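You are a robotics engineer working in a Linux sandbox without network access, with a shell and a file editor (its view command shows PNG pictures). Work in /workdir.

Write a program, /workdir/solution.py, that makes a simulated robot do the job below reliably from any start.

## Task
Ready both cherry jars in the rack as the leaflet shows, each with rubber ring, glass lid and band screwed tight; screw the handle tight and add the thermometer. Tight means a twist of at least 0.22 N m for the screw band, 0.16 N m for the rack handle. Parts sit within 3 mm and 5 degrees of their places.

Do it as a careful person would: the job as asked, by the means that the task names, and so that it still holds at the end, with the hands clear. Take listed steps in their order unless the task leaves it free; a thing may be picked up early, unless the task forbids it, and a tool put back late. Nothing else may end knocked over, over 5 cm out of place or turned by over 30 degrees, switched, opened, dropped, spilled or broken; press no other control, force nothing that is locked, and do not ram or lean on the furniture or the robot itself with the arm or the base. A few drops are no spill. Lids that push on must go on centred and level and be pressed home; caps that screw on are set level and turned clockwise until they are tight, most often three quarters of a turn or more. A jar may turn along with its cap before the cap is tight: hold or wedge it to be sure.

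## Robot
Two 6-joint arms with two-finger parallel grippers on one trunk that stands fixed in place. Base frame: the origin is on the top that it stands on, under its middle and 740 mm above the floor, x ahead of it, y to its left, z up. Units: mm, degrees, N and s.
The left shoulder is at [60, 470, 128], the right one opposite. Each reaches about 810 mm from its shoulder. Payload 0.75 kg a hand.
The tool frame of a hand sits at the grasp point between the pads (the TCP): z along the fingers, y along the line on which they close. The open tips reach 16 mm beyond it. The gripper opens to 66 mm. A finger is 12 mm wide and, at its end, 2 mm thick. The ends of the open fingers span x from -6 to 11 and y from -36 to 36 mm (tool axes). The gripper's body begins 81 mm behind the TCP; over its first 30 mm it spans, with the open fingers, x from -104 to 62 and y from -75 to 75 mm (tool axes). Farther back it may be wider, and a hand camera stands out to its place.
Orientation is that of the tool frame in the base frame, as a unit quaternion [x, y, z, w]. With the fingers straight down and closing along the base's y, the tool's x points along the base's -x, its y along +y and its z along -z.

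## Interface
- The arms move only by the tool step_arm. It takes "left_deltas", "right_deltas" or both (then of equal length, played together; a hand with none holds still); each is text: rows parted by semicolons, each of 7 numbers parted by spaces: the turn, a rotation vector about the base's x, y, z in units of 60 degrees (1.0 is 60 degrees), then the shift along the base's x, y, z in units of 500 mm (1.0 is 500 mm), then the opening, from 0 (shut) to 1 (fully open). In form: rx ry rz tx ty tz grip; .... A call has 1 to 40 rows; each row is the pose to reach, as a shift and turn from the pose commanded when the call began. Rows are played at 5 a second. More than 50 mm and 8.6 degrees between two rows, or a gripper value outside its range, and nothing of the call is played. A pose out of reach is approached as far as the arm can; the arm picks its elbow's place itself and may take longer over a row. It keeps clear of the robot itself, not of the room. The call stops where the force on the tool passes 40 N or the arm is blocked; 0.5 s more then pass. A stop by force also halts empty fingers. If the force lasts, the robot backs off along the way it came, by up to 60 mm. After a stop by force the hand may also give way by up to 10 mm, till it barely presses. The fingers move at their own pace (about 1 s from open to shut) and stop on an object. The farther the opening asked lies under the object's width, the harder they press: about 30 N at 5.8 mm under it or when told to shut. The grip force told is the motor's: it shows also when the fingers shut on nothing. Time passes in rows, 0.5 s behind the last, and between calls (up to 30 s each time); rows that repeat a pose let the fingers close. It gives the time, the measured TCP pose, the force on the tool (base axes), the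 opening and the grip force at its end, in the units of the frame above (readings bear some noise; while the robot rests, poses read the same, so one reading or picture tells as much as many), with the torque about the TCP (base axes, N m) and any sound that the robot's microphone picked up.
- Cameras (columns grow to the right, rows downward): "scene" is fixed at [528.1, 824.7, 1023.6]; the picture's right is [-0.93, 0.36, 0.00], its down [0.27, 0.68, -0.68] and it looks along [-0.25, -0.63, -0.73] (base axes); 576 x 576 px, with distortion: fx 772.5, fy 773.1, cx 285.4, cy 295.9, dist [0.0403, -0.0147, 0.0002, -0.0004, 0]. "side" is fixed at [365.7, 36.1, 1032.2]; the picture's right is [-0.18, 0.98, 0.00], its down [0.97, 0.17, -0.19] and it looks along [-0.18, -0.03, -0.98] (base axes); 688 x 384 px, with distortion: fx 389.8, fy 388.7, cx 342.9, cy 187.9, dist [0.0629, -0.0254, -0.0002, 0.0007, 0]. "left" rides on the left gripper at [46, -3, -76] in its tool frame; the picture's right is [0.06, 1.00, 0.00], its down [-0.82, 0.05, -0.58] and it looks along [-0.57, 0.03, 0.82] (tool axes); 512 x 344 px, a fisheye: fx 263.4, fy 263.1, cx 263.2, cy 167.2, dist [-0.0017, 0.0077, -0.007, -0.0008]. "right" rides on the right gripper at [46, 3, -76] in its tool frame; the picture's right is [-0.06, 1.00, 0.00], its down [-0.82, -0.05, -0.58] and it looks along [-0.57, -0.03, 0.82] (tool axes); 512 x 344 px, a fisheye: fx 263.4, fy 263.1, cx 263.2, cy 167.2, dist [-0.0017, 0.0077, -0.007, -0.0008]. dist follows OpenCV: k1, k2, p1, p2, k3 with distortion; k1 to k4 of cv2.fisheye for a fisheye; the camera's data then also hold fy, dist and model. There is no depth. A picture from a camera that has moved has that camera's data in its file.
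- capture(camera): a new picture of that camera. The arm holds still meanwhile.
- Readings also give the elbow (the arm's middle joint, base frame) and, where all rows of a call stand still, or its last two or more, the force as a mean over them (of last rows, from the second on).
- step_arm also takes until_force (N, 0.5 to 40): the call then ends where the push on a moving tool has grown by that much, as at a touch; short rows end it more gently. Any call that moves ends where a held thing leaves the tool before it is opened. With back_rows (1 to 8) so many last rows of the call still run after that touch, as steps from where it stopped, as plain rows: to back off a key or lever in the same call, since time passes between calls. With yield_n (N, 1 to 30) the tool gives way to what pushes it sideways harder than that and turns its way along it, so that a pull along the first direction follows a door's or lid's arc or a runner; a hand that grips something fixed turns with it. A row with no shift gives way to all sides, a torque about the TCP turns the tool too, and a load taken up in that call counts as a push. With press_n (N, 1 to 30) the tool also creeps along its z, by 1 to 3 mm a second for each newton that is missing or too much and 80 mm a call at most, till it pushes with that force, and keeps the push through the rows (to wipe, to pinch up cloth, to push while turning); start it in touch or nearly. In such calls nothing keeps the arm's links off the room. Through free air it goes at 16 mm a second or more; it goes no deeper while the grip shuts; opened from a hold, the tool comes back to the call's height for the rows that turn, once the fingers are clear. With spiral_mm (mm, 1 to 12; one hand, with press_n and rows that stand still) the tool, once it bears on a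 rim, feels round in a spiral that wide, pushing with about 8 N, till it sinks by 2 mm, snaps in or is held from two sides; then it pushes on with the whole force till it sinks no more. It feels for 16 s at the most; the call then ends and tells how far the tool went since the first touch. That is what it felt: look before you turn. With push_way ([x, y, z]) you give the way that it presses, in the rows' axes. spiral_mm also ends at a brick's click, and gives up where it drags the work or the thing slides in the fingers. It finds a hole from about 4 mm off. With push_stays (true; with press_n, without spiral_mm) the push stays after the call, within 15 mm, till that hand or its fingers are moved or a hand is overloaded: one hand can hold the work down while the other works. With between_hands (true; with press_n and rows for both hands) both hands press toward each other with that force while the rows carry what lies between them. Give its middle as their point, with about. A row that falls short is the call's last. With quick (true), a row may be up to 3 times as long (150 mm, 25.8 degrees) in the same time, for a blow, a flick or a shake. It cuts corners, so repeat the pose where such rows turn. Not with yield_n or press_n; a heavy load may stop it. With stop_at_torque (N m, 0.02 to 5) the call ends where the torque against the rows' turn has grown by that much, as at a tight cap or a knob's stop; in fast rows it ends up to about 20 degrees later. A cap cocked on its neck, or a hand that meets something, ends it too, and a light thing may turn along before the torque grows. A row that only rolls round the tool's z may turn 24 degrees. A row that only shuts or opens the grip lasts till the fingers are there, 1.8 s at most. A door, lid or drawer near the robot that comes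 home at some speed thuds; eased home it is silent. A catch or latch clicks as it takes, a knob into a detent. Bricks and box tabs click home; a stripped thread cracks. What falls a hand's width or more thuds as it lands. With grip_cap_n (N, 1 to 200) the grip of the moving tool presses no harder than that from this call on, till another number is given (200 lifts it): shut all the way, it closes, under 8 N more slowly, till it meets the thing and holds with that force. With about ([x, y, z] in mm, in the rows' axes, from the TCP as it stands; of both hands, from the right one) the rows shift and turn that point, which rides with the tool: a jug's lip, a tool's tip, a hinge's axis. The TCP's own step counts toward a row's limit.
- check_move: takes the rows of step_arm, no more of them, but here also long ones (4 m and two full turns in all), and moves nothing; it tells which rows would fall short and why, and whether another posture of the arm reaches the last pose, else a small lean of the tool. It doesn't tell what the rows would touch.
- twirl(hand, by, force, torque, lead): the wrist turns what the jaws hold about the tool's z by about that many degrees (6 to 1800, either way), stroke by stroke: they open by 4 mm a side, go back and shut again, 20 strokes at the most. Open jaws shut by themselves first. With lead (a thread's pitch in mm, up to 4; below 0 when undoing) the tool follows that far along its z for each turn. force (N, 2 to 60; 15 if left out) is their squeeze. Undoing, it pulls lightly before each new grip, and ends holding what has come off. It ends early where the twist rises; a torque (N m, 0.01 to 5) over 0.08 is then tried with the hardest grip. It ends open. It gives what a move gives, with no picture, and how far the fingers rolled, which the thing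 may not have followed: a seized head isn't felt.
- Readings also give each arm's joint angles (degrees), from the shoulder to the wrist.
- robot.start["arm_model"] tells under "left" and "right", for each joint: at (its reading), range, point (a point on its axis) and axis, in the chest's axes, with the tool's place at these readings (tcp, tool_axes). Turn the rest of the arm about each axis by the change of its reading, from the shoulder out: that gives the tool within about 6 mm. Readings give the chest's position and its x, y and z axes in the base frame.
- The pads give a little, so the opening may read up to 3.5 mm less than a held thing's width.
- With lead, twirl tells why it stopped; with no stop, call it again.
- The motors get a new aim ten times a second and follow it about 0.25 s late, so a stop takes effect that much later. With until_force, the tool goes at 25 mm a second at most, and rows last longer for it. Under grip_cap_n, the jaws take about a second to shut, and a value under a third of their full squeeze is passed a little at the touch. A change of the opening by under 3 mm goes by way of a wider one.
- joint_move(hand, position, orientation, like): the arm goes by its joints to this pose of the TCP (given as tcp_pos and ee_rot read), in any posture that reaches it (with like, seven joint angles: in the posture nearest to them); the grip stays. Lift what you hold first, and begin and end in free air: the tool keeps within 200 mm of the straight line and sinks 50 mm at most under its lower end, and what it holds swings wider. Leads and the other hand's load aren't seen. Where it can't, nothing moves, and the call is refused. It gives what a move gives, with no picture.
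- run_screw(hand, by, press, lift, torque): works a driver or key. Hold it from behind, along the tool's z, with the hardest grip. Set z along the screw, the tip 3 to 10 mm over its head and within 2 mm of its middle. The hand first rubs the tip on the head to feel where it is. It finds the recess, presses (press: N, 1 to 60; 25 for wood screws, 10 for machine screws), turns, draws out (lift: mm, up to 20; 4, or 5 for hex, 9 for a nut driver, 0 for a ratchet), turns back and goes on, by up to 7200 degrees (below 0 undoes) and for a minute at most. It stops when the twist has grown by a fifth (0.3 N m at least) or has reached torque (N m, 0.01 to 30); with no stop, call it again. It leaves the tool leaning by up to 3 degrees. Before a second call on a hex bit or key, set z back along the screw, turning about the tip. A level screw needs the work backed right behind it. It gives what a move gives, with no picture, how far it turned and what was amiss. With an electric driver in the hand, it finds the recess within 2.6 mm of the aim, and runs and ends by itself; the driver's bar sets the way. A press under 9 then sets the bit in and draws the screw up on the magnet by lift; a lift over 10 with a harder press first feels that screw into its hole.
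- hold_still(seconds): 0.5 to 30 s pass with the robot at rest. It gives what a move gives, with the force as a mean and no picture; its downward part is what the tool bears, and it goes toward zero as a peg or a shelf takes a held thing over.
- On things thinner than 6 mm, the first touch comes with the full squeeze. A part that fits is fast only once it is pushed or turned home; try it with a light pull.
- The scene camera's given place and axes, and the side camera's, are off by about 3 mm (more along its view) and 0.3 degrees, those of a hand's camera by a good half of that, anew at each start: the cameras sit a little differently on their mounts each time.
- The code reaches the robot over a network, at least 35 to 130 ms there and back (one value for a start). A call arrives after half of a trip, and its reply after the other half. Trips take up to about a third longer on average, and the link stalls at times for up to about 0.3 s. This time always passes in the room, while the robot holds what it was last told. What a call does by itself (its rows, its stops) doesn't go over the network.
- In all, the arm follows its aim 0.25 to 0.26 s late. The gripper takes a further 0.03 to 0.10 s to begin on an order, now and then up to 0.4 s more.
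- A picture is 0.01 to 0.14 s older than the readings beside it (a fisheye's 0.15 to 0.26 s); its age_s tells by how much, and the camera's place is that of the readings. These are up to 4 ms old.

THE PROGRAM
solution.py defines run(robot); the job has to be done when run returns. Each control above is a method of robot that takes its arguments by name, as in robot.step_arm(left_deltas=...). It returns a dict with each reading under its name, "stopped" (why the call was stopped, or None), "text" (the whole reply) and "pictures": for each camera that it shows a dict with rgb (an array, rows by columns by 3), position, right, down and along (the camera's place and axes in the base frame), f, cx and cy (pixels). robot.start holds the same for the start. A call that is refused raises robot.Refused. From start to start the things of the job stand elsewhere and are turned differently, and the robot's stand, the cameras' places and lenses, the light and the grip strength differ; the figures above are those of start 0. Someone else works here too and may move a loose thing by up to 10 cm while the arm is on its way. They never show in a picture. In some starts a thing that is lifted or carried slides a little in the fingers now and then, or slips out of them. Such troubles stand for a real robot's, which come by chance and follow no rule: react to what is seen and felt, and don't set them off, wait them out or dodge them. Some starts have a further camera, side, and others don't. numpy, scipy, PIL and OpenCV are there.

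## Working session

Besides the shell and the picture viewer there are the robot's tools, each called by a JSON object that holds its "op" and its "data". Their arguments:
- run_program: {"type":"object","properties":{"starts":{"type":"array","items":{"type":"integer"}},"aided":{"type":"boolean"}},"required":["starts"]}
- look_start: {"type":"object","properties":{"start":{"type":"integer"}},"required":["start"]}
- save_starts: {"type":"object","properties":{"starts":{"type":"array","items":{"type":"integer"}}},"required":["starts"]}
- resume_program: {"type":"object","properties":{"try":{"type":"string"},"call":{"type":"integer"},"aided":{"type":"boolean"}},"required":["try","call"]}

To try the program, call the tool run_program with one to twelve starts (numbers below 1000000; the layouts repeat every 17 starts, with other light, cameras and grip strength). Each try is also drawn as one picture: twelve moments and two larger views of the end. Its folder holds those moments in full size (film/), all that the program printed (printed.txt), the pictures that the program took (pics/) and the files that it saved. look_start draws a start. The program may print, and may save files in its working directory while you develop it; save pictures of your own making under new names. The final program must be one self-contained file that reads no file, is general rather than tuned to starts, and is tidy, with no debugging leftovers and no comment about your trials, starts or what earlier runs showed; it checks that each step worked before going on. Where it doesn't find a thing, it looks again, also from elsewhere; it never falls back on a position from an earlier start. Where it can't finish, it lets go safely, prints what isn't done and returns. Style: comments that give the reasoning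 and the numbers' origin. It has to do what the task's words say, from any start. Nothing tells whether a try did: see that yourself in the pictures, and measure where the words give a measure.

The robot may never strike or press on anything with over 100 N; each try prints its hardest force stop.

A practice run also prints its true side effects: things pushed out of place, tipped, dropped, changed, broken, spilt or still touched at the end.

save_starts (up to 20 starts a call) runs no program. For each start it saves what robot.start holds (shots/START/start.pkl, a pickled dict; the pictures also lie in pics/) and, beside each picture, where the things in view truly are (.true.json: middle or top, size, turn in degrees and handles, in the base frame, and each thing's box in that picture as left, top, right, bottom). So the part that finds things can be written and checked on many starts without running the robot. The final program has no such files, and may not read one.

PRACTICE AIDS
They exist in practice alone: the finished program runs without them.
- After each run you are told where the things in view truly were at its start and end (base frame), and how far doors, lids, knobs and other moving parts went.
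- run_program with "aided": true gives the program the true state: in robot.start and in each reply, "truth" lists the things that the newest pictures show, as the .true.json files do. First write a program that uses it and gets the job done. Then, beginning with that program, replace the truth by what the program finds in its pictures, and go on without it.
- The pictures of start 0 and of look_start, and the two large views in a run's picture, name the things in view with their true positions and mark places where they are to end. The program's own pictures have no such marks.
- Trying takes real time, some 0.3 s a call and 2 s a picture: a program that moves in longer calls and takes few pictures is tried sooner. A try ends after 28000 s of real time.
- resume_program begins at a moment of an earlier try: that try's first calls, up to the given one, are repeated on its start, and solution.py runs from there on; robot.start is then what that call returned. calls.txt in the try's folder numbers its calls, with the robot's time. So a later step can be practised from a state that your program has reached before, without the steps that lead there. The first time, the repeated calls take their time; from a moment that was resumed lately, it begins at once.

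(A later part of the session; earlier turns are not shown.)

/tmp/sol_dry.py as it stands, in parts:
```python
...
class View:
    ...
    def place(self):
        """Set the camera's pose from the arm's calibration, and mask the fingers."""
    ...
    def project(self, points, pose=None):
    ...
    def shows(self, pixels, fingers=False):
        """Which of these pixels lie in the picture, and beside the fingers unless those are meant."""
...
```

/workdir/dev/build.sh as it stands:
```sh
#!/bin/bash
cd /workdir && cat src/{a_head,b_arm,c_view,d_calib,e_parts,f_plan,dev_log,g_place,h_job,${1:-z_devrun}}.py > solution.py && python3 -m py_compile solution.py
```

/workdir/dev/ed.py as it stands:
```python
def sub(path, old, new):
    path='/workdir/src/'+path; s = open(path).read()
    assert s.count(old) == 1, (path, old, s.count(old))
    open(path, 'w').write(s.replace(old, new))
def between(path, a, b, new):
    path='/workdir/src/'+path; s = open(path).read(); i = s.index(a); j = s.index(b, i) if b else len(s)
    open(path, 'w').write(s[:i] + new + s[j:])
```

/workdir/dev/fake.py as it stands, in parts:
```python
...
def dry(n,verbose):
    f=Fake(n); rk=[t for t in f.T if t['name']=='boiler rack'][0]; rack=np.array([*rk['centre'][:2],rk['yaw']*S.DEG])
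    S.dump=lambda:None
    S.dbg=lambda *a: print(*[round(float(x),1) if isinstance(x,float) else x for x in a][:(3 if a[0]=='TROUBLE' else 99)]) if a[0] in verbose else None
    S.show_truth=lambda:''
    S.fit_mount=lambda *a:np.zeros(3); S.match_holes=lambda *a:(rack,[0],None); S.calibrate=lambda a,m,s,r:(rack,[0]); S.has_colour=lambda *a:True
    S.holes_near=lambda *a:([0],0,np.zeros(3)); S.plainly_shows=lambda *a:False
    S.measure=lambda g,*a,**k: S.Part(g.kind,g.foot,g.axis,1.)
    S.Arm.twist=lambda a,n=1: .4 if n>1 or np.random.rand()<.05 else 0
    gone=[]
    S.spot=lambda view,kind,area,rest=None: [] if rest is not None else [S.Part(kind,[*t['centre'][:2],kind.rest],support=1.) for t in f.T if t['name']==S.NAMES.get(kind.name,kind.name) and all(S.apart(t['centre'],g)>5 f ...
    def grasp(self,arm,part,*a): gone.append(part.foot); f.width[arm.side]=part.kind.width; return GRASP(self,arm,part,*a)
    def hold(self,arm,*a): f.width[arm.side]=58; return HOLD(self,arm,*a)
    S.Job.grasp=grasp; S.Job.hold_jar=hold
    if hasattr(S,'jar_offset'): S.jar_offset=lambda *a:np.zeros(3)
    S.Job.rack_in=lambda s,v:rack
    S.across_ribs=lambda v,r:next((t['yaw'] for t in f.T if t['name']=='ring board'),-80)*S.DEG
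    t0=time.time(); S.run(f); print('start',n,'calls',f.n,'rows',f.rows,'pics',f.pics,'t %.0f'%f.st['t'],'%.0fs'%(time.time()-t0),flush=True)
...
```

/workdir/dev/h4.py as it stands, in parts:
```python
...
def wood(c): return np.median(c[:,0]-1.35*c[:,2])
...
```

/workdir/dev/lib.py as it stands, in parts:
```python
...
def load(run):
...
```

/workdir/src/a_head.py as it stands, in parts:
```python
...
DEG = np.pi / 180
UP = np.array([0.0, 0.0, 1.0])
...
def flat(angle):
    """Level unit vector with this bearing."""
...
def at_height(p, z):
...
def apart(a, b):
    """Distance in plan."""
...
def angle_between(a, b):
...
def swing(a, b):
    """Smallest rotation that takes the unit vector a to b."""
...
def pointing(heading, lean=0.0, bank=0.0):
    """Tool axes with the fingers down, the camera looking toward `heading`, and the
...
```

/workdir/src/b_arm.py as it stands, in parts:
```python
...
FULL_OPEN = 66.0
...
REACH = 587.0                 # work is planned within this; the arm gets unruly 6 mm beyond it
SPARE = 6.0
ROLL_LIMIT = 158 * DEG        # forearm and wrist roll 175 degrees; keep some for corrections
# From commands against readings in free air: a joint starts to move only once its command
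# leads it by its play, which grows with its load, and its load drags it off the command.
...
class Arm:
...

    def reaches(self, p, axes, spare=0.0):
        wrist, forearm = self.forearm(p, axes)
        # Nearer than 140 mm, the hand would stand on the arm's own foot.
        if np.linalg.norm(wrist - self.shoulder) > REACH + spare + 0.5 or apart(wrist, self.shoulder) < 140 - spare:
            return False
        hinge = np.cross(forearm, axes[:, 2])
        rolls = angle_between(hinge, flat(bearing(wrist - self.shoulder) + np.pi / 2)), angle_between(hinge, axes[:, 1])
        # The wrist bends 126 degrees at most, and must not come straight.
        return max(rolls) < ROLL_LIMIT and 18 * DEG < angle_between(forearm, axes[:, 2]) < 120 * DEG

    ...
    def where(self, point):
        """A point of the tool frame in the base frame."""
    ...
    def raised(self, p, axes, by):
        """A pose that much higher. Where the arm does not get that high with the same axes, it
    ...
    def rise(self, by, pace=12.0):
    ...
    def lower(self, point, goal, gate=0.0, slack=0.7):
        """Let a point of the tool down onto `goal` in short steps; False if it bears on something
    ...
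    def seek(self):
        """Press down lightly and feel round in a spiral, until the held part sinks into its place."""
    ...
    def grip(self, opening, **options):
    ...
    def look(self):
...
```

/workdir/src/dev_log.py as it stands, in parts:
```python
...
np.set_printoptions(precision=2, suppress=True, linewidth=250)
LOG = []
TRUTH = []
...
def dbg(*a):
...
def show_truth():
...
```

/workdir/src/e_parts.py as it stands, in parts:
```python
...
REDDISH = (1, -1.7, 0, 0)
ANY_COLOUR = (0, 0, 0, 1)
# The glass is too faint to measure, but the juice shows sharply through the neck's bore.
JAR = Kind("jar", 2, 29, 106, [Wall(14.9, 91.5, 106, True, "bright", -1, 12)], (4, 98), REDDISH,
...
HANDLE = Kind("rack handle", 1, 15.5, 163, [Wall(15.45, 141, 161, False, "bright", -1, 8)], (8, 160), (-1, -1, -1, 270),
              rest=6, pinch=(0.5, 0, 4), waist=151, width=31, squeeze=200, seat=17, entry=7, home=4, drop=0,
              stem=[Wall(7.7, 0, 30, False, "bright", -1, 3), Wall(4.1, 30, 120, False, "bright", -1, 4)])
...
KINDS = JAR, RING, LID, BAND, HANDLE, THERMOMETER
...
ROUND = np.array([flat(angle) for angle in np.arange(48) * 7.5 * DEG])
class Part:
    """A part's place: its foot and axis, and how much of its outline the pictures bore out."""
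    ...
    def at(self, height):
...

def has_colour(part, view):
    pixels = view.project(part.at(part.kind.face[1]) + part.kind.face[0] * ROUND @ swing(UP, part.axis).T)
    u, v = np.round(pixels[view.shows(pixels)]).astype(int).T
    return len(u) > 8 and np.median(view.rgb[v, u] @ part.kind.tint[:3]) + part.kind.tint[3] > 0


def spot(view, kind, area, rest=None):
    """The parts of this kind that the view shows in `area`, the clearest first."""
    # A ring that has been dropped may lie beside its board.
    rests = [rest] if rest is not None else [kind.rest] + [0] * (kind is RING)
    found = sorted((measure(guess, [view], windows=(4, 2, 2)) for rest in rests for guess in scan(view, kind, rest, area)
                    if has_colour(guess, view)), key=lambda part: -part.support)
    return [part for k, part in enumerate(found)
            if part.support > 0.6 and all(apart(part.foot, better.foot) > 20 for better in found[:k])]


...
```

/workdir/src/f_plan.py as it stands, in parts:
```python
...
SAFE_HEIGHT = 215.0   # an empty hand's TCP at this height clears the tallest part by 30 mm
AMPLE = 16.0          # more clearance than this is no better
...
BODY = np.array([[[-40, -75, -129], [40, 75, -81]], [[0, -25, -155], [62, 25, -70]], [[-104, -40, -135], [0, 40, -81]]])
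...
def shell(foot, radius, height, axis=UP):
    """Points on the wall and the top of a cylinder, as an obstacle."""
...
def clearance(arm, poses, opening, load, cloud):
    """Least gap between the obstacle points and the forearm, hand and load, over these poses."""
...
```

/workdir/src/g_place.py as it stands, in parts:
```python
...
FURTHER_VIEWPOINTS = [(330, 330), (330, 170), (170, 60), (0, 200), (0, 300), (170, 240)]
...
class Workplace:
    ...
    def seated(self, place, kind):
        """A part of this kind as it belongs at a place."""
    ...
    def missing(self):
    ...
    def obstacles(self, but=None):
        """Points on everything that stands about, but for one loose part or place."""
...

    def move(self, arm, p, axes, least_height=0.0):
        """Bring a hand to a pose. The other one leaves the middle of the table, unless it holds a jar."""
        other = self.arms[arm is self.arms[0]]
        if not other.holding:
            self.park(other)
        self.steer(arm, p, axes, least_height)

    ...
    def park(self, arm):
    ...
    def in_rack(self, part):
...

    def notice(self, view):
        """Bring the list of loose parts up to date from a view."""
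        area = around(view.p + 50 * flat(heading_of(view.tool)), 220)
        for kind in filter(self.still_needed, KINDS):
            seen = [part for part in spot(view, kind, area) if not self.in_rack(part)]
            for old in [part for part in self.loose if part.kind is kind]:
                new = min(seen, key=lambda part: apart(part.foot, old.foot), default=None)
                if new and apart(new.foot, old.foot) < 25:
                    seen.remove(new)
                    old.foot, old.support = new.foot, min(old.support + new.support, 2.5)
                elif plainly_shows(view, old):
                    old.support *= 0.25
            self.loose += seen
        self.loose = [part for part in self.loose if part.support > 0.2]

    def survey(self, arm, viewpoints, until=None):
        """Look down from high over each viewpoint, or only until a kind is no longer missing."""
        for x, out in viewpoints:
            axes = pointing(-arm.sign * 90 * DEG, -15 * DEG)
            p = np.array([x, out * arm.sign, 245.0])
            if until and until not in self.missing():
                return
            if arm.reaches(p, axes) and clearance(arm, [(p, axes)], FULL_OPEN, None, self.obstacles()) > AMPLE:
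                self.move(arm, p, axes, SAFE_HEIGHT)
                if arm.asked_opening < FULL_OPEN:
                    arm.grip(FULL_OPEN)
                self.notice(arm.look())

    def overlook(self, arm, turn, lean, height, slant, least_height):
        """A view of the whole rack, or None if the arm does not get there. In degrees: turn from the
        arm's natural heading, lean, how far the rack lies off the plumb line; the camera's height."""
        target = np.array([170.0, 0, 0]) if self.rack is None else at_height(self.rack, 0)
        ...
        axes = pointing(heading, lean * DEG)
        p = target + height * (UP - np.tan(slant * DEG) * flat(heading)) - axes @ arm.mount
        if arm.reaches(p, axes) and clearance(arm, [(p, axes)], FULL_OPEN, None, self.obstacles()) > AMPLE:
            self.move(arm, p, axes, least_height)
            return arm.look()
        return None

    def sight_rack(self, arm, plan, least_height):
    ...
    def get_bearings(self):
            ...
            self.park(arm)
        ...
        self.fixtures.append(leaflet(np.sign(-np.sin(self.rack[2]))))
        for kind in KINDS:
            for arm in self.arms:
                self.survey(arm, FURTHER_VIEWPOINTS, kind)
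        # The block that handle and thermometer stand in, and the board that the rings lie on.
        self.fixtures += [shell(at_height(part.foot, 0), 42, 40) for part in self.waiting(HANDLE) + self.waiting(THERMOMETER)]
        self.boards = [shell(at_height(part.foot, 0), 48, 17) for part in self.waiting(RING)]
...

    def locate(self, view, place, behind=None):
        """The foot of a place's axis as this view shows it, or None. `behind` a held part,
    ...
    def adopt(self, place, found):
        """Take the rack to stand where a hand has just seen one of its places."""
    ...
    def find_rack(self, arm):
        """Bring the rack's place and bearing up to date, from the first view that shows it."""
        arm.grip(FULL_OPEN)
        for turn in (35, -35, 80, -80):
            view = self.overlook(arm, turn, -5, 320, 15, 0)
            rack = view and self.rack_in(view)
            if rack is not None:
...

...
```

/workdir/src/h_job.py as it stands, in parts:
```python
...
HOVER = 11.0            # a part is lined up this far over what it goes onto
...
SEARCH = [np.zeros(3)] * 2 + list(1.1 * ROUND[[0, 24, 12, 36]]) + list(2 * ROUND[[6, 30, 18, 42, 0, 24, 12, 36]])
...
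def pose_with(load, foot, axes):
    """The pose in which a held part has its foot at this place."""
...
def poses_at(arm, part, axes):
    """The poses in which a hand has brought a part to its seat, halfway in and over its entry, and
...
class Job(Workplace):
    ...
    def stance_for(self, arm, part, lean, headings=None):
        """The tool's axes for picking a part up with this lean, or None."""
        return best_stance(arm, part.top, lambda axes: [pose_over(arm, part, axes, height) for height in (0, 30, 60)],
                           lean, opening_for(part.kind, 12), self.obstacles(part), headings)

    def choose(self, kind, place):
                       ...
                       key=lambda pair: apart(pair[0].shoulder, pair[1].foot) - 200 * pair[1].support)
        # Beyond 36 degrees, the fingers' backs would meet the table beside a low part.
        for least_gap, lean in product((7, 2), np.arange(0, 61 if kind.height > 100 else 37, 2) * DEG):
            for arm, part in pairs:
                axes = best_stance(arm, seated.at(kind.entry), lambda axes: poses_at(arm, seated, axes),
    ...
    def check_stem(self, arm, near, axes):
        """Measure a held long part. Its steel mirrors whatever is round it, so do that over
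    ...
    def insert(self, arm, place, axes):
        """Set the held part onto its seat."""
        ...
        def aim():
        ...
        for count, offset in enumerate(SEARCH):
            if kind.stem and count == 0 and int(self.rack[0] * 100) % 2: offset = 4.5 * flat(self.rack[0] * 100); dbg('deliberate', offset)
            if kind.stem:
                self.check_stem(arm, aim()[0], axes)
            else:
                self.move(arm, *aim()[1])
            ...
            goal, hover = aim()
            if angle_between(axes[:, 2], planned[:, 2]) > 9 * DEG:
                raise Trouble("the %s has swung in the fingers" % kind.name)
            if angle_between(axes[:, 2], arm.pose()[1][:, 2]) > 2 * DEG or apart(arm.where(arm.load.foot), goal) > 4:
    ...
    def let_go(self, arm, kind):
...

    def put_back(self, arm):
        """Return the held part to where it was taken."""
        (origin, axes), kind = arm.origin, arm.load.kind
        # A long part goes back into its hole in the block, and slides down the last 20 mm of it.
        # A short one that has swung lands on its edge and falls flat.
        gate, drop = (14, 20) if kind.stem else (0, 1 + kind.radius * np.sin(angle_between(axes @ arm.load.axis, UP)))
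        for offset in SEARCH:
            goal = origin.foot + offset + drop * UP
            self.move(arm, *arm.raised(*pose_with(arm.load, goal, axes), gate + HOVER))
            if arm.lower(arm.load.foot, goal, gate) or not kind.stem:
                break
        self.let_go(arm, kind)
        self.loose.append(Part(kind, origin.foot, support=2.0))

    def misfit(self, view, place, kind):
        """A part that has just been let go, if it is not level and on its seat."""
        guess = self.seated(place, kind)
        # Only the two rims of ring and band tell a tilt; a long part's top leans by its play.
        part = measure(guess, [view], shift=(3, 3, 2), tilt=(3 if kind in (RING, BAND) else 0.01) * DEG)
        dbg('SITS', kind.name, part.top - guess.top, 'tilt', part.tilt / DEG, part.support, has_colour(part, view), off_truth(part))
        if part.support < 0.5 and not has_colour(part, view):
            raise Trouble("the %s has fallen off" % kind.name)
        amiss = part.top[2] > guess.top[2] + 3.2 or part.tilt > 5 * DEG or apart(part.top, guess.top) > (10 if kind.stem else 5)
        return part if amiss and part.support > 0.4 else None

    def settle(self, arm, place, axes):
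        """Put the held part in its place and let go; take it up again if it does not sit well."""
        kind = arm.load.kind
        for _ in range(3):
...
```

```bash
cd /workdir; cat > dev/foot.py <<'E'
import sys,re,glob; sys.path.insert(0,'/workdir/dev')
from lib import *
M=[]
for l in open(glob.glob('/workdir/runs/022*/map.txt')[0]):
    w=l.split(); m=re.search(r'\(row (\d+): (.*?); short by ([\d.]+) mm and ([\d.]+)',l)
    if m and 'body' in m[2]: M.append([*map(float,w[:4]),240-5*(int(m[1])-4)+float(m[3])])
M=np.array(M)
def box(lo,hi):
    return np.stack(np.meshgrid(*[np.linspace(a,b,int((b-a)/12)+2) for a,b in zip(lo,hi)]),-1).reshape(-1,3)
def limit(P,R,H,z,roll,lean):
    W=P@pointing(roll*DEG,lean*DEG).T+[0,0,z]; W=W[(W[:,2]<H)&(abs(W[:,1])<R)]
    return (np.sqrt(R*R-W[:,1]**2)-W[:,0]).max(initial=0)
best=[]
for name,P in (('body',np.vstack([box(*b) for b in BODY])),('rail',box(*BODY[0])),):
  for R in (85,90,95,100,105):
    for H in (120,130,140,150,160,180,200):
        e=np.array([limit(P,R,H,*m[1:4])-m[4] for m in M if m[1]==14]); best.append((e.max()-e.min(),name,R,H,e.min(),e.max(),e.mean()))
for b in sorted(best)[:6]: print(b)
P=np.vstack([box(*b) for b in BODY])
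for m in M: 
    if m[2]>=0: print(m[1:4],m[4],'%.0f'%(limit(P,100,150,*m[1:4])-m[4]),end=' | ')
E
python3 dev/foot.py
```

```text
(np.float64(51.48758829814318), 'rail', 95, 140, np.float64(-31.382415845185506), np.float64(20.105172452957675), np.float64(-6.219910458307692))
(np.float64(51.48758829814318), 'rail', 95, 150, np.float64(-31.382415845185506), np.float64(20.105172452957675), np.float64(-6.219910458307692))
(np.float64(51.48758829814318), 'rail', 95, 160, np.float64(-31.382415845185506), np.float64(20.105172452957675), np.float64(-6.219910458307692))
(np.float64(51.48758829814318), 'rail', 95, 180, np.float64(-31.382415845185506), np.float64(20.105172452957675), np.float64(-6.219910458307692))
(np.float64(51.48758829814318), 'rail', 95, 200, np.float64(-31.382415845185506), np.float64(20.105172452957675), np.float64(-6.219910458307692))
(np.float64(51.54225472219906), 'rail', 100, 140, np.float64(-26.373633788036045), np.float64(25.168620934163016), np.float64(-0.9500376335915499))
[ 14.   0. -20.] 117.0 17 | [ 14.   0. -10.] 124.0 25 | [14.  0.  0.] 135.0 27 | [14.  0. 10.] 188.0 -2 | [14.  0. 20.] 203.0 8 | [14.  0. 30.] 212.0 19 | [ 14.  30. -20.] 136.0 6 | [ 14.  30. -10.] 147.0 8 | [14. 30.  0.] 157.0 9 | [14. 30. 10.] 174.0 11 | [14. 30. 20.] 184.0 21 | [14. 30. 30.] 197.0 25 | [ 14.  60. -20.] 168.0 -2 | [ 14.  60. -10.] 175.0 1 | [14. 60.  0.] 181.0 4 | [14. 60. 10.] 192.0 3 | [14. 60. 20.] 202.0 -2 | [14. 60. 30.] 209.0 -7 | [ 14.  90. -20.] 182.0 -7 | [ 14.  90. -10.] 184.0 -9 | [14. 90.  0.] 177.0 -2 | [14. 90. 10.] 186.0 -11 | [14. 90. 20.] 185.0 -10 | [14. 90. 30.] 186.0 -11 | [ 14. 120. -20.] 202.0 -2 | [ 14. 120. -10.] 192.0 3 | [ 14. 120.   0.] 180.0 5 | [ 14. 120.  10.] 175.0 1 | [ 14. 120.  20.] 168.0 -2 | [ 14. 120.  30.] 161.0 -4 | [ 14.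 150. -20.] 223.0 14 | [ 14. 150. -10.] 168.0 57 | [ 14. 150.   0.] 159.0 50 | [ 14. 150.  10.] 148.0 48 | [ 14. 150.  20.] 138.0 43 | [ 14. 150.  30.] 134.0 28 | [14.  0.  0.] 137.0 25 | [14. 90.  0.] 171.0 4 | [90.  0.  0.] 118.0 -118 | [90. 90.  0.] 153.0 -153 | 
```

```bash
cd /workdir; cp -r src src_old_2050; cat >> dev/foot.py <<'E'

print()
RAIL=[[x,y,z] for x in(-40,0,40) for y in(-75,-38,0,38,75) for z in(-81,-129)]
def lim2(P,prof,z,roll,lean):
    W=np.array(P,float)@pointing(roll*DEG,lean*DEG).T+[0,0,z]; R=np.interp(W[:,2],*prof); k=abs(W[:,1])<R
    return (np.sqrt(R[k]**2-W[k,1]**2)-W[k,0]).max(initial=0)
for extra,prof in (([[62,0,-135],[-104,0,-135]],((135,150,200,215),(102,78,78,0))),([[62,0,-135],[-104,0,-135]],((138,148,200,230),(104,78,78,0)))):
    print(' '.join('%d/%d/%d:%+.0f'%(*m[1:4],lim2(RAIL+extra,prof,*m[1:4])-m[4]) for m in M if m[2]>=0)); print()
E
python3 dev/foot.py | tail -5; grep -n "RACK\|=====\|#####" runs/021_start24/dev.txt | sed -n 20,40p | cut -c1-170; grep "pick\|TROUBLE" runs/021_start12/dev.txt | cut -c1-150 | head -20
```

```text
[ 14.   0. -20.] 117.0 17 | [ 14.   0. -10.] 124.0 25 | [14.  0.  0.] 135.0 27 | [14.  0. 10.] 188.0 -2 | [14.  0. 20.] 203.0 8 | [14.  0. 30.] 212.0 19 | [ 14.  30. -20.] 136.0 6 | [ 14.  30. -10.] 147.0 8 | [14. 30.  0.] 157.0 9 | [14. 30. 10.] 174.0 11 | [14. 30. 20.] 184.0 21 | [14. 30. 30.] 197.0 25 | [ 14.  60. -20.] 168.0 -2 | [ 14.  60. -10.] 175.0 1 | [14. 60.  0.] 181.0 4 | [14. 60. 10.] 192.0 3 | [14. 60. 20.] 202.0 -2 | [14. 60. 30.] 209.0 -7 | [ 14.  90. -20.] 182.0 -7 | [ 14.  90. -10.] 184.0 -9 | [14. 90.  0.] 177.0 -2 | [14. 90. 10.] 186.0 -11 | [14. 90. 20.] 185.0 -10 | [14. 90. 30.] 186.0 -11 | [ 14. 120. -20.] 202.0 -2 | [ 14. 120. -10.] 192.0 3 | [ 14. 120.   0.] 180.0 5 | [ 14.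 120.  10.] 175.0 1 | [ 14. 120.  20.] 168.0 -2 | [ 14. 120.  30.] 161.0 -4 | [ 14. 150. -20.] 223.0 14 | [ 14. 150. -10.] 168.0 57 | [ 14. 150.   0.] 159.0 50 | [ 14. 150.  10.] 148.0 48 | [ 14. 150.  20.] 138.0 43 | [ 14. 150.  30.] 134.0 28 | [14.  0.  0.] 137.0 25 | [14. 90.  0.] 171.0 4 | [90.  0.  0.] 118.0 -118 | [90. 90.  0.] 153.0 -153 | 
14/0/-20:-5 14/0/-10:+3 14/0/0:+7 14/0/10:-3 14/0/20:+3 14/0/30:+11 14/30/-20:-7 14/30/-10:+0 14/30/0:+7 14/30/10:+13 14/30/20:+23 14/30/30:+27 14/60/-20:-0 14/60/-10:+3 14/60/0:+6 14/60/10:+5 14/60/20:+0 14/60/30:-5 14/90/-20:-5 14/90/-10:-8 14/90/0:+0 14/90/10:-10 14/90/20:-8 14/90/30:-9 14/120/-20:+0 14/120/-10:+5 14/120/0:+7 14/120/10:+3 14/120/20:-0 14/120/30:-6 14/150/-20:-16 14/150/-10:+21 14/150/0:+5 14/150/10:-1 14/150/20:-9 14/150/30:-25 14/0/0:+5 14/90/0:+6 90/0/0:+0 90/90/0:+0

14/0/-20:-3 14/0/-10:+5 14/0/0:+9 14/0/10:+1 14/0/20:+5 14/0/30:+13 14/30/-20:-5 14/30/-10:+2 14/30/0:+9 14/30/10:+15 14/30/20:+25 14/30/30:+29 14/60/-20:+2 14/60/-10:+5 14/60/0:+8 14/60/10:+7 14/60/20:+2 14/60/30:-2 14/90/-20:-3 14/90/-10:-6 14/90/0:+2 14/90/10:-8 14/90/20:-6 14/90/30:-7 14/120/-20:+2 14/120/-10:+7 14/120/0:+9 14/120/10:+5 14/120/20:+2 14/120/30:-4 14/150/-20:-14 14/150/-10:+24 14/150/0:+7 14/150/10:+1 14/150/20:-7 14/150/30:-22 14/0/0:+7 14/90/0:+8 90/0/0:+0 90/90/0:+0

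230:389 ##### fit screw band first cup t 553.0
231:389 ===== screw band first cup left -77.79 0.0
268:443 ##### first band tight t 629.8
269:443 ##### tighten first cup t 629.8
270:443 ===== hold left first cup merit 16 heading -132 lean 84 roll -54 right roll 20 lean 0 stroke 100
271:444 RACK not found
340:563 ##### second band tight t 798.9
341:563 ##### tighten second cup t 798.9
342:563 ===== hold right second cup merit 2 heading -210 lean 84 roll 75 left roll 30 lean 21 stroke 60
344:571 RACK [154.54 -65.51] 84.67 moved [0.62 1.2 ] 0.4 r rack [152, -67, 22] y84.0 t0 | e
473:751 ##### handle onto its stud t 1071.4
474:751 ===== rack handle stud left -80.84 6.0
595:914 ===== rack handle stud left -80.12 6.0
600:925 ===== rack handle stud right 76.87 0.0
605:937 ===== rack handle stud right 66.84 4.0
610:948 ===== rack handle stud left -80.06 6.0
615:977 ===== rack handle stud right 76.88 2.0
621:989 ##### handle tight t 1431.6
622:989 ##### tighten stud t 1431.6
109 pick jar [223.39 295.38   0.98] heading -47
160 pick jar [209.05 184.12   0.58] heading -62
200 pick rubber ring [ 12.98 336.6   16.06] heading -109
261 TROUBLE the fingers do not get down round the rubber ring r rack [165, 1, 22] y-66.0 t0 | erries [139, 61, 61] y-98.0 t0 | ss lid [-14, -115, 6] y
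274 pick rubber ring [ 15.83 335.36  16.21] heading -108
334 TROUBLE the fingers do not get down round the rubber ring r rack [165, 1, 22] y-66.0 t0 | erries [139, 61, 61] y-98.0 t0 | ss lid [-14, -115, 6] y
344 pick rubber ring [ 15.9  335.36  16.68] heading -108
405 TROUBLE the fingers do not get down round the rubber ring r rack [165, 1, 22] y-66.0 t0 | erries [139, 61, 61] y-98.0 t0 | ss lid [-14, -115, 6] y
415 pick rubber ring [ 16.01 335.53  16.49] heading -108
476 TROUBLE the fingers do not get down round the rubber ring r rack [165, 1, 22] y-66.0 t0 | erries [139, 61, 61] y-98.0 t0 | ss lid [-14, -115, 6] y
486 pick rubber ring [ 15.7  335.55  16.2 ] heading -108
547 TROUBLE the fingers do not get down round the rubber ring r rack [165, 1, 22] y-66.0 t0 | erries [139, 61, 61] y-98.0 t0 | ss lid [-14, -115, 6] y
557 pick rubber ring [ 15.97 335.31  16.61] heading -108
618 TROUBLE the fingers do not get down round the rubber ring r rack [165, 1, 22] y-66.0 t0 | erries [139, 61, 61] y-98.0 t0 | ss lid [-14, -115, 6] y
630 pick glass lid [  22.98 -229.13    0.4 ] heading -261
670 pick glass lid [  -5.81 -115.1     0.42] heading -119
730 TROUBLE the second cup is not where it was r rack [165, 1, 22] y-66.0 t0 | erries [139, 61, 61] y-98.0 t0 | ss lid [192, -61, 113] y119.0 t0 | err
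737 pick screw band [ 114.61 -302.67   -0.77] heading 62
787 TROUBLE the first cup is not where it was r rack [165, 1, 22] y-66.0 t0 | erries [139, 62, 61] y-98.0 t0 | ss lid [192, -61, 113] y119.0 t0 | erri
801 TROUBLE the first cup is not where it was r rack [165, 1, 22] y-66.0 t0 | erries [139, 62, 61] y-98.0 t0 | ss lid [192, -61, 113] y119.0 t0 | erri
```

```bash
cd /workdir; cat > dev/e1.py <<'E'
import sys; sys.path.insert(0,'/workdir/dev')
from ed import *
sub('b_arm.py','''# From commands against readings in free air:''','''# The robot keeps the hand's rail, camera and paddle (their corners, tool frame) away from the
# axis of the arm's own foot: by height, so far (from check_move, and 12 mm for its own errors).
HAND_CORNERS = np.array([*product((-40, 0, 40), (-75, -38, 0, 38, 75), (-81, -129)), (62, 0, -135), (-104, 0, -135)])
FOOT_ROOM = (144, 154, 206, 236), (116, 90, 90, 0)
# From commands against readings in free air:''')
sub('b_arm.py','''        # Nearer than 140 mm, the hand would stand on the arm's own foot.
        if np.linalg.norm(wrist - self.shoulder) > REACH + spare + 0.5 or apart(wrist, self.shoulder) < 140 - spare:
            return False
''','''        if np.linalg.norm(wrist - self.shoulder) > REACH + spare + 0.5 or self.crowds_foot(p, axes, spare):
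            return False
''')
sub('b_arm.py','''    def reaches(self''','''    def crowds_foot(self, p, axes, spare):
        if apart(p, self.shoulder) > 350:
            return False
        corners = p + HAND_CORNERS @ axes.T
        room = np.hypot(*(corners - self.shoulder)[:, :2].T) - np.interp(corners[:, 2], *FOOT_ROOM)
        return min(room.min(), apart(p - self.hand_length * axes[:, 2], self.shoulder) - 140) < -spare

    def reaches(self''')
sub('h_job.py','''        # Beyond 36 degrees, the fingers' backs would meet the table beside a low part.
        for least_gap, lean in product((7, 2), np.arange(0, 61 if kind.height > 100 else 37, 2) * DEG):
''','''        # Beyond 36 degrees, the fingers' backs would meet the table beside a low part. Leaning
        # backward is for what lies next to an arm's foot.
        leans = sorted(range(-24, 61 if kind.height > 100 else 37, 2), key=lambda lean: max(lean, 8 - lean if lean < 0 else 0))
        for least_gap, lean in product((7, 2), np.array(leans) * DEG):
''')
sub('h_job.py','''        """The tool's axes for picking a part up with this lean, or None."""
''','''        """The tool's axes for picking a part up with this lean, or None."""
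        if part.kind is HANDLE:     # its black knob would not show against the stand's black post
            headings = [heading for heading in np.arange(0, 360, 10) * DEG if apart(part.foot + 80 * flat(heading), (0, 0)) > 80]
''')
sub('g_place.py','''        for turn in (35, -35, 80, -80):
            view = self.overlook(arm, turn, -5, 320, 15, 0)
''','''        for (lean, slant), turn in product(((-5, 15), (8, 24)), (35, -35, 80, -80)):
            view = self.overlook(arm, turn, lean, 320, slant, 0)
''')
sub('e_parts.py','''def spot(view''','''def in_block(part, view):
    """Whether there is wood round a long part, 40 mm up. Its red is 1.6 times its blue or more."""
    return shows_tint(view, at_height(part.foot, 40) + 20 * ROUND, (1, 0, -1.35, 0))


def spot(view''')
between('e_parts.py','def has_colour','def in_block','''def shows_tint(view, points, tint):
    pixels = view.project(points)
    u, v = np.round(pixels[view.shows(pixels)]).astype(int).T
    return len(u) > 8 and np.median(view.rgb[v, u] @ tint[:3]) + tint[3] > 0


def has_colour(part, view):
    radius, height = part.kind.face
    return shows_tint(view, part.at(height) + radius * ROUND @ swing(UP, part.axis).T, part.kind.tint)


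''')
sub('g_place.py','''    def notice(self, view):
        """Bring the list of loose parts up to date from a view."""''','''    def notice(self, view, kinds=KINDS):
        """Bring the list of loose parts up to date from a view."""''')
sub('g_place.py','''        for kind in filter(self.still_needed, KINDS):
            seen = [part for part in spot(view, kind, area) if not self.in_rack(part)]
''','''        for kind in filter(self.still_needed, kinds):
            # Many a dark corner looks like the handle's knob, but only the knob stands over wood.
            seen = [part for part in spot(view, kind, area) if not self.in_rack(part) and (not kind.stem or in_block(part, view))]
''')
sub('g_place.py','''        for kind in KINDS:
            for arm in self.arms:
                self.survey(arm, FURTHER_VIEWPOINTS, kind)
''','''        # The calibration's slanted pictures may show what the others missed.
        for view in self.views:
            view.place()
            self.notice(view, self.missing())
        for kind, arm in product(KINDS, self.arms):
            self.survey(arm, FURTHER_VIEWPOINTS, kind)
''')
E
python3 dev/e1.py; grep -n "def in_block" -B12 -A4 src/e_parts.py; grep "^[0-9]* jar\|^[0-9]* rack handle" runs/021_start1/dev.txt | head
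```

```text
153-
154-def shows_tint(view, points, tint):
155-    pixels = view.project(points)
156-    u, v = np.round(pixels[view.shows(pixels)]).astype(int).T
157-    return len(u) > 8 and np.median(view.rgb[v, u] @ tint[:3]) + tint[3] > 0
158-
159-
160-def has_colour(part, view):
161-    radius, height = part.kind.face
162-    return shows_tint(view, part.at(height) + radius * ROUND @ swing(UP, part.axis).T, part.kind.tint)
163-
164-
165:def in_block(part, view):
166-    """Whether there is wood round a long part, 40 mm up. Its red is 1.6 times its blue or more."""
167-    return shows_tint(view, at_height(part.foot, 40) + 20 * ROUND, (1, 0, -1.35, 0))
168-
169-
102 rack handle [-32.09 265.65   3.08] 0.62 ('off', array([-52.1, 155.7,  -3.4]), [6.0, 169.0], 'tilt', 0)
102 rack handle [58.67 13.27  3.84] 0.61 ('off', array([ 38.7, -96.7,  -2.7]), [6.0, 169.0], 'tilt', 0)
102 jar [  56.21 -175.54   -2.12] 2.5 ('off', array([ 0.2, -1.5, -2.1]), [0.0, 106.0], 'tilt', 0)
102 jar [ 177.65 -289.37   -1.41] 2.5 ('off', array([ 2.6, -0.4, -1.4]), [0.0, 106.0], 'tilt', 0)
102 rack handle [252.67 -84.87   6.25] 0.6 ('off', array([ 232.7, -194.9,   -0.2]), [6.0, 169.0], 'tilt', 0)
102 rack handle [149.68  72.91   5.66] 0.88 ('off', array([129.7, -37.1,  -0.8]), [6.0, 169.0], 'tilt', 0)
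```

```bash
cd /workdir; cat > dev/e2.py <<'E'
import sys; sys.path.insert(0,'/workdir/dev')
from ed import *
between('e_parts.py','def shows_tint','def spot(','''def tinted(view, points, tint):
    """The share of these points that have a tint; none, if too few of them are in view."""
    pixels = view.project(points)
    u, v = np.round(pixels[view.shows(pixels)]).astype(int).T
    return np.mean(view.rgb[v, u] @ tint[:3] + tint[3] > 0) if len(u) > 8 else 0.0


def has_colour(part, view):
    radius, height = part.kind.face
    return tinted(view, part.at(height) + radius * ROUND @ swing(UP, part.axis).T, part.kind.tint) > 0.5


def in_block(part, view):
    """Whether a long part stands in the wooden block, of which it hides a good deal itself."""
    return tinted(view, at_height(part.foot, BLOCK_TOP) + 22 * ROUND, WOODEN) > 0.25


''')
sub('e_parts.py','''ANY_COLOUR = (0, 0, 0, 1)
''','''WOODEN = (1, 0, -1.35, 0)
ANY_COLOUR = (0, 0, 0, 1)
BLOCK_TOP = 40.0    # handle and thermometer wait in two holes of a wooden block
''')
sub('g_place.py','''shell(at_height(part.foot, 0), 42, 40)''','''shell(at_height(part.foot, 0), 42, BLOCK_TOP)''')
sub('h_job.py','''            if kind.stem and count == 0 and int(self.rack[0] * 100) % 2: offset = 4.5 * flat(self.rack[0] * 100); dbg('deliberate', offset)
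            if kind.stem:
                self.check_stem(arm, aim()[0], axes)
''','''            if kind.stem and count == 0 and DELIBERATE: offset = DELIBERATE * flat(self.rack[0] * 100); dbg('deliberate', offset)
            if kind.stem:
                self.check_stem(arm, aim()[0], axes)
                if count:       # feeling round may have dragged the rack
                    self.move(arm, *poses_at(arm, self.seated(place, kind), swing(axes @ arm.load.axis, UP) @ axes)[-1])
                    self.adopt(place, self.locate(arm.look(), place))
''')
sub('h_job.py','''            if angle_between(axes[:, 2], planned[:, 2]) > 9 * DEG:
''','''            if angle_between(axes[:, 2], planned[:, 2]) > (20 if kind.stem else 9) * DEG or not arm.reaches(*hover, SPARE):
''')
between('h_job.py','    def put_back','    def misfit','''    def put_back(self, arm):
        """Return the held part to where it was taken."""
        (origin, axes), kind = arm.origin, arm.load.kind
        if kind.stem:
            self.back_into_block(arm, origin, axes)
        else:
            # A short part that has swung lands on its edge and falls flat.
            goal = origin.foot + (1 + kind.radius * np.sin(angle_between(axes @ arm.load.axis, UP))) * UP
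            self.move(arm, *arm.raised(*pose_with(arm.load, goal, axes), HOVER))
            arm.lower(arm.load.foot, goal)
        self.let_go(arm, kind)
        self.loose.append(Part(kind, origin.foot, support=2.0))

    def back_into_block(self, arm, origin, axes):
        """Stand a long part far enough into its hole to slide down the rest of it."""
        for offset in SEARCH:
            self.check_stem(arm, origin.foot, axes)
            axes = swing(axes @ arm.load.axis, UP) @ axes
            mouth = at_height(origin.foot + offset, BLOCK_TOP)
            self.move(arm, *pose_with(arm.load, mouth + HOVER * UP, axes))
            if not arm.lower(arm.load.foot, mouth - 14 * UP, 14):
                arm.seek()
            dbg('back', arm.where(arm.load.foot) - mouth, show_truth())
            if arm.where(arm.load.foot)[2] < BLOCK_TOP - 10:
                return
            arm.rise(20, 5.0)

''')
sub('dev_log.py','LOG = []','DELIBERATE = 0\nLOG = []')
E
python3 dev/e2.py; python3 - <<'E'
import pickle,numpy as np
rows=pickle.load(open('/tmp/cands.pkl','rb'))
f=lambda r: round(float(np.mean(r[8][:,0]-1.35*r[8][:,2]>0)),2)
print(sorted(f(r) for r in rows if r[3] and r[6]>8)[:10]); print(sorted(f(r) for r in rows if r[3] is not None and not r[3] and r[6]>8)[-10:])
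E
sed -i 's/S.has_colour=lambda \*a:True/S.has_colour=lambda *a:True; S.in_block=lambda *a:True/' dev/fake.py; dev/build.sh; (OMP_NUM_THREADS=1 python3 dev/fake.py '=====,TROUBLE,FAILED,RACK not found' 12 16 11 13 5 > /tmp/f1.txt 2>&1 &  OMP_NUM_THREADS=1 python3 dev/fake.py '=====,TROUBLE,FAILED,RACK not found' 1 7 6 14 2 > /tmp/f2.txt 2>&1; wait); cat /tmp/f1.txt /tmp/f2.txt | sed 's/===== //; s/ cup//' | awk '{printf "%s | ", $0} /^start/{print "\n"}'
```

```text
[0.56, 0.58, 0.6, 0.62, 0.65, 0.85, 0.87, 0.88, 0.88, 0.88]
[0.04, 0.06, 0.06, 0.1, 0.12, 0.15, 0.17, 0.23, 0.59, 1.0]
jar first left -76.0 0.0 | jar second left -79.1 0.0 | rubber ring first left -96.0 0.0 | rubber ring second left -79.1 -6.0 | glass lid second right 81.6 0.0 | glass lid first right 72.2 0.0 | screw band second right 81.6 0.0 | screw band first right 72.2 0.0 | rack handle stud right 77.5 0.0 | thermometer tube right 21.8 0.0 | start 12 calls 673 rows 3443 pics 104 t 1126 57s | 

jar first right 83.0 12.0 | jar second right 79.6 0.0 | rubber ring first right 83.0 12.0 | rubber ring second right 79.6 0.0 | glass lid second left -80.4 0.0 | glass lid first left -78.8 0.0 | screw band second left -80.4 0.0 | screw band first left -78.8 -4.0 | rack handle stud left -79.7 0.0 | thermometer tube left -174.1 0.0 | start 16 calls 855 rows 4355 pics 116 t 1427 43s | 

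jar first right 79.1 14.0 | jar second right 76.3 0.0 | rubber ring first right 79.1 14.0 | rubber ring second right 76.3 0.0 | glass lid second left -77.4 0.0 | glass lid first left -72.6 0.0 | screw band second left -77.4 0.0 | screw band first left -72.6 -6.0 | rack handle stud left -75.3 0.0 | thermometer tube left -180.0 0.0 | start 11 calls 682 rows 3598 pics 108 t 1163 58s | 

jar first left -63.0 0.0 | jar second right 78.2 0.0 | rubber ring first right 76.7 30.0 | rubber ring second right 78.2 0.0 | glass lid second left -75.6 0.0 | glass lid first left -63.0 0.0 | screw band second left -75.6 0.0 | screw band first left -63.0 0.0 | RACK not found | RACK not found | rack handle stud left -70.1 0.0 | RACK not found | thermometer tube left -195.4 0.0 | start 13 calls 626 rows 3241 pics 97 t 1055 74s | 

jar first left -77.2 0.0 | jar second left -78.6 0.0 | rubber ring first left -77.2 0.0 | rubber ring second left -78.6 0.0 | glass lid second right 11.5 0.0 | glass lid first right 73.8 0.0 | screw band second right 81.5 2.0 | screw band first right 73.8 0.0 | rack handle stud right 78.1 0.0 | thermometer tube right 12.8 0.0 | start 5 calls 691 rows 3553 pics 106 t 1160 71s | 

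jar first right 72.1 4.0 | jar second right 76.1 0.0 | rubber ring first right 72.1 4.0 | rubber ring second right 76.1 0.0 | glass lid second left -78.9 0.0 | glass lid first left -67.4 0.0 | screw band second left -78.9 0.0 | screw band first left -67.4 0.0 | rack handle stud left -73.7 0.0 | thermometer tube left -210.5 0.0 | start 1 calls 641 rows 3356 pics 104 t 1088 34s | 

jar first right 78.1 0.0 | jar second right 75.8 0.0 | rubber ring first right 78.1 0.0 | rubber ring second right 75.8 0.0 | glass lid second right 75.8 8.0 | glass lid first left -78.1 0.0 | screw band second right 75.8 4.0 | screw band first left -78.1 0.0 | rack handle stud left -70.3 6.0 | thermometer tube left 44.0 -20.0 | start 7 calls 571 rows 3085 pics 98 t 988 43s | 

jar first right -49.0 0.0 | jar second right 81.3 0.0 | rubber ring first right -59.0 0.0 | rubber ring second right 81.3 0.0 | glass lid second left -83.1 0.0 | glass lid first left -77.7 0.0 | screw band second left -83.1 0.0 | screw band first left -77.7 0.0 | rack handle stud left -80.8 0.0 | thermometer tube left -185.9 0.0 | start 6 calls 687 rows 3628 pics 107 t 1172 83s | 

jar first right 71.2 8.0 | jar second right 74.5 0.0 | rubber ring first right 71.2 8.0 | rubber ring second right 74.5 0.0 | glass lid second left -77.1 0.0 | glass lid first left -65.3 0.0 | screw band second left -77.1 0.0 | screw band first left -65.3 0.0 | rack handle stud left -71.7 0.0 | thermometer tube left -208.5 0.0 | start 14 calls 628 rows 3364 pics 102 t 1081 47s | 

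jar first right 76.4 0.0 | jar second right 71.8 0.0 | rubber ring first right 76.4 0.0 | rubber ring second right 71.8 0.0 | glass lid second right 71.8 6.0 | glass lid first left -73.5 0.0 | screw band second left -77.1 8.0 | screw band first left -73.5 0.0 | rack handle stud left -75.5 0.0 | thermometer tube left -180.8 0.0 | start 2 calls 683 rows 3491 pics 105 t 1142 51s | 
```

```bash
cd /workdir; cat > dev/e3.py <<'E'
import sys; sys.path.insert(0,'/workdir/dev')
from ed import *
sub('e_parts.py','WOODEN) > 0.25','WOODEN) > 0.35')
sub('g_place.py','''        """Bring the rack's place and bearing up to date, from the first view that shows it."""
        arm.grip(FULL_OPEN)
        for (lean, slant), turn in product(((-5, 15), (8, 24)), (35, -35, 80, -80)):
            view = self.overlook(arm, turn, lean, 320, slant, 0)
''','''        """Bring the rack's place and bearing up to date, if it may be as this arm sees them."""
        lookers = [looker for looker in (arm, self.other(arm)) if not looker.holding]
        for looker, (lean, slant), turn in product(lookers, ((-5, 15), (8, 24)), (35, -35, 80, -80)):
            view = self.overlook(looker, turn, lean, 320, slant, 0)
''')
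sub('g_place.py','''        other = self.arms[arm is self.arms[0]]
        if not other.holding:
            self.park(other)
''','''        if not self.other(arm).holding:
            self.park(self.other(arm))
''')
sub('g_place.py','''        other = self.arms[arm is self.arms[0]]
''','''        other = self.other(arm)
''')
sub('g_place.py','''    def move(self''','''    def other(self, arm):
        return self.arms[arm is self.arms[0]]

    def move(self''')
sub('g_place.py','''            if arm.reaches(p, axes) and clearance(arm, [(p, axes)], FULL_OPEN, None, self.obstacles()) > AMPLE:
                self.move(arm, p, axes, SAFE_HEIGHT)
                if arm.asked_opening < FULL_OPEN:
                    arm.grip(FULL_OPEN)
                self.notice(arm.look())
''','''            view = self.view_from(arm, p, axes, SAFE_HEIGHT)
            if view:
                self.notice(view)
''')
sub('g_place.py','''        p = target + height * (UP - np.tan(slant * DEG) * flat(heading)) - axes @ arm.mount
        if arm.reaches(p, axes) and clearance(arm, [(p, axes)], FULL_OPEN, None, self.obstacles()) > AMPLE:
            self.move(arm, p, axes, least_height)
            return arm.look()
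        return None
''','''        eye = target + height * (UP - np.tan(slant * DEG) * flat(heading))
        return self.view_from(arm, eye - axes @ arm.mount, axes, least_height)
''')
sub('g_place.py','''    def survey(self''','''    def view_from(self, arm, p, axes, least_height):
        """A picture from this pose of an empty hand, or None if the arm has no room there."""
        if not arm.reaches(p, axes) or clearance(arm, [(p, axes)], FULL_OPEN, None, self.obstacles()) <= AMPLE:
            return None
        self.move(arm, p, axes, least_height)
        if arm.asked_opening < FULL_OPEN:
            arm.grip(FULL_OPEN)
        return arm.look()

    def survey(self''')
E
python3 dev/e3.py; dev/build.sh; (OMP_NUM_THREADS=1 python3 dev/fake.py '=====,TROUBLE,FAILED,RACK not found' 13 15 0 > /tmp/f1.txt 2>&1 &  OMP_NUM_THREADS=1 python3 dev/fake.py '=====,TROUBLE,FAILED,RACK not found' 8 9 10 3 4  > /tmp/f2.txt 2>&1; wait); cat /tmp/f1.txt /tmp/f2.txt | sed 's/===== //; s/ cup//' | awk '{printf "%s | ", $0} /^start/{print "\n"}'
```

```text
jar first left -63.0 0.0 | jar second right 78.2 0.0 | rubber ring first right 76.7 30.0 | rubber ring second right 78.2 0.0 | glass lid second left -75.6 0.0 | glass lid first left -63.0 0.0 | screw band second left -75.6 0.0 | screw band first left -63.0 0.0 | rack handle stud left -70.1 0.0 | thermometer tube left -195.4 0.0 | start 13 calls 637 rows 3366 pics 99 t 1087 65s | 

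jar first right 72.6 0.0 | jar second right 76.7 0.0 | rubber ring first right 72.6 0.0 | rubber ring second right 76.7 0.0 | glass lid second left -81.4 10.0 | glass lid first left -71.8 0.0 | screw band second left -81.4 12.0 | screw band first left -71.8 0.0 | rack handle stud left -77.0 2.0 | thermometer tube left -43.7 12.0 | start 15 calls 725 rows 3564 pics 108 t 1184 63s | 

jar first right 80.5 10.0 | jar second right 81.3 0.0 | rubber ring first right 80.5 10.0 | rubber ring second right 81.3 0.0 | glass lid second left -82.3 0.0 | glass lid first left -75.6 0.0 | screw band second left -82.3 0.0 | screw band first left -75.6 0.0 | rack handle stud left -79.4 0.0 | thermometer tube left -194.5 0.0 | start 0 calls 673 rows 3621 pics 106 t 1162 48s | 

jar first right 77.4 4.0 | jar second right 75.7 0.0 | rubber ring first right 77.4 4.0 | rubber ring second right 75.7 0.0 | glass lid second left -78.6 0.0 | glass lid first left -72.8 0.0 | screw band second left -78.6 0.0 | screw band first left -72.8 0.0 | rack handle stud left -76.1 0.0 | thermometer tube left -191.4 0.0 | start 8 calls 626 rows 3340 pics 103 t 1075 38s | 

jar first left -77.6 4.0 | jar second left -76.2 0.0 | rubber ring first left -77.6 4.0 | rubber ring second left -76.2 0.0 | glass lid second right 79.0 0.0 | glass lid first right 73.1 0.0 | screw band second right 79.0 0.0 | screw band first right 73.1 0.0 | rack handle stud right 76.4 0.0 | thermometer tube right 11.5 0.0 | start 9 calls 718 rows 3590 pics 108 t 1185 71s | 

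jar first left -78.8 12.0 | jar second left -79.9 0.0 | rubber ring first left -78.8 12.0 | rubber ring second left -79.9 0.0 | glass lid second right 80.8 0.0 | glass lid first right 72.7 0.0 | screw band second right 80.8 0.0 | screw band first right 72.7 0.0 | rack handle stud right 77.3 0.0 | thermometer tube right 12.5 0.0 | start 10 calls 584 rows 3149 pics 100 t 1009 54s | 

jar first right 76.1 0.0 | jar second right 72.2 0.0 | rubber ring first right 76.1 0.0 | rubber ring second right 72.2 0.0 | glass lid second left -77.8 10.0 | glass lid first left -73.7 0.0 | screw band second left -77.8 10.0 | screw band first left -73.7 0.0 | rack handle stud left -76.0 0.0 | thermometer tube left -181.4 0.0 | start 3 calls 615 rows 3302 pics 101 t 1060 37s | 

jar first right 12.0 0.0 | jar second right 70.8 0.0 | rubber ring first right 2.0 0.0 | rubber ring second right 70.8 0.0 | glass lid second left -76.0 8.0 | glass lid first left -68.1 0.0 | screw band second left -76.0 8.0 | screw band first left -68.1 0.0 | rack handle stud left -72.5 0.0 | thermometer tube left -18.5 4.0 | start 4 calls 645 rows 3365 pics 105 t 1092 48s | 
```

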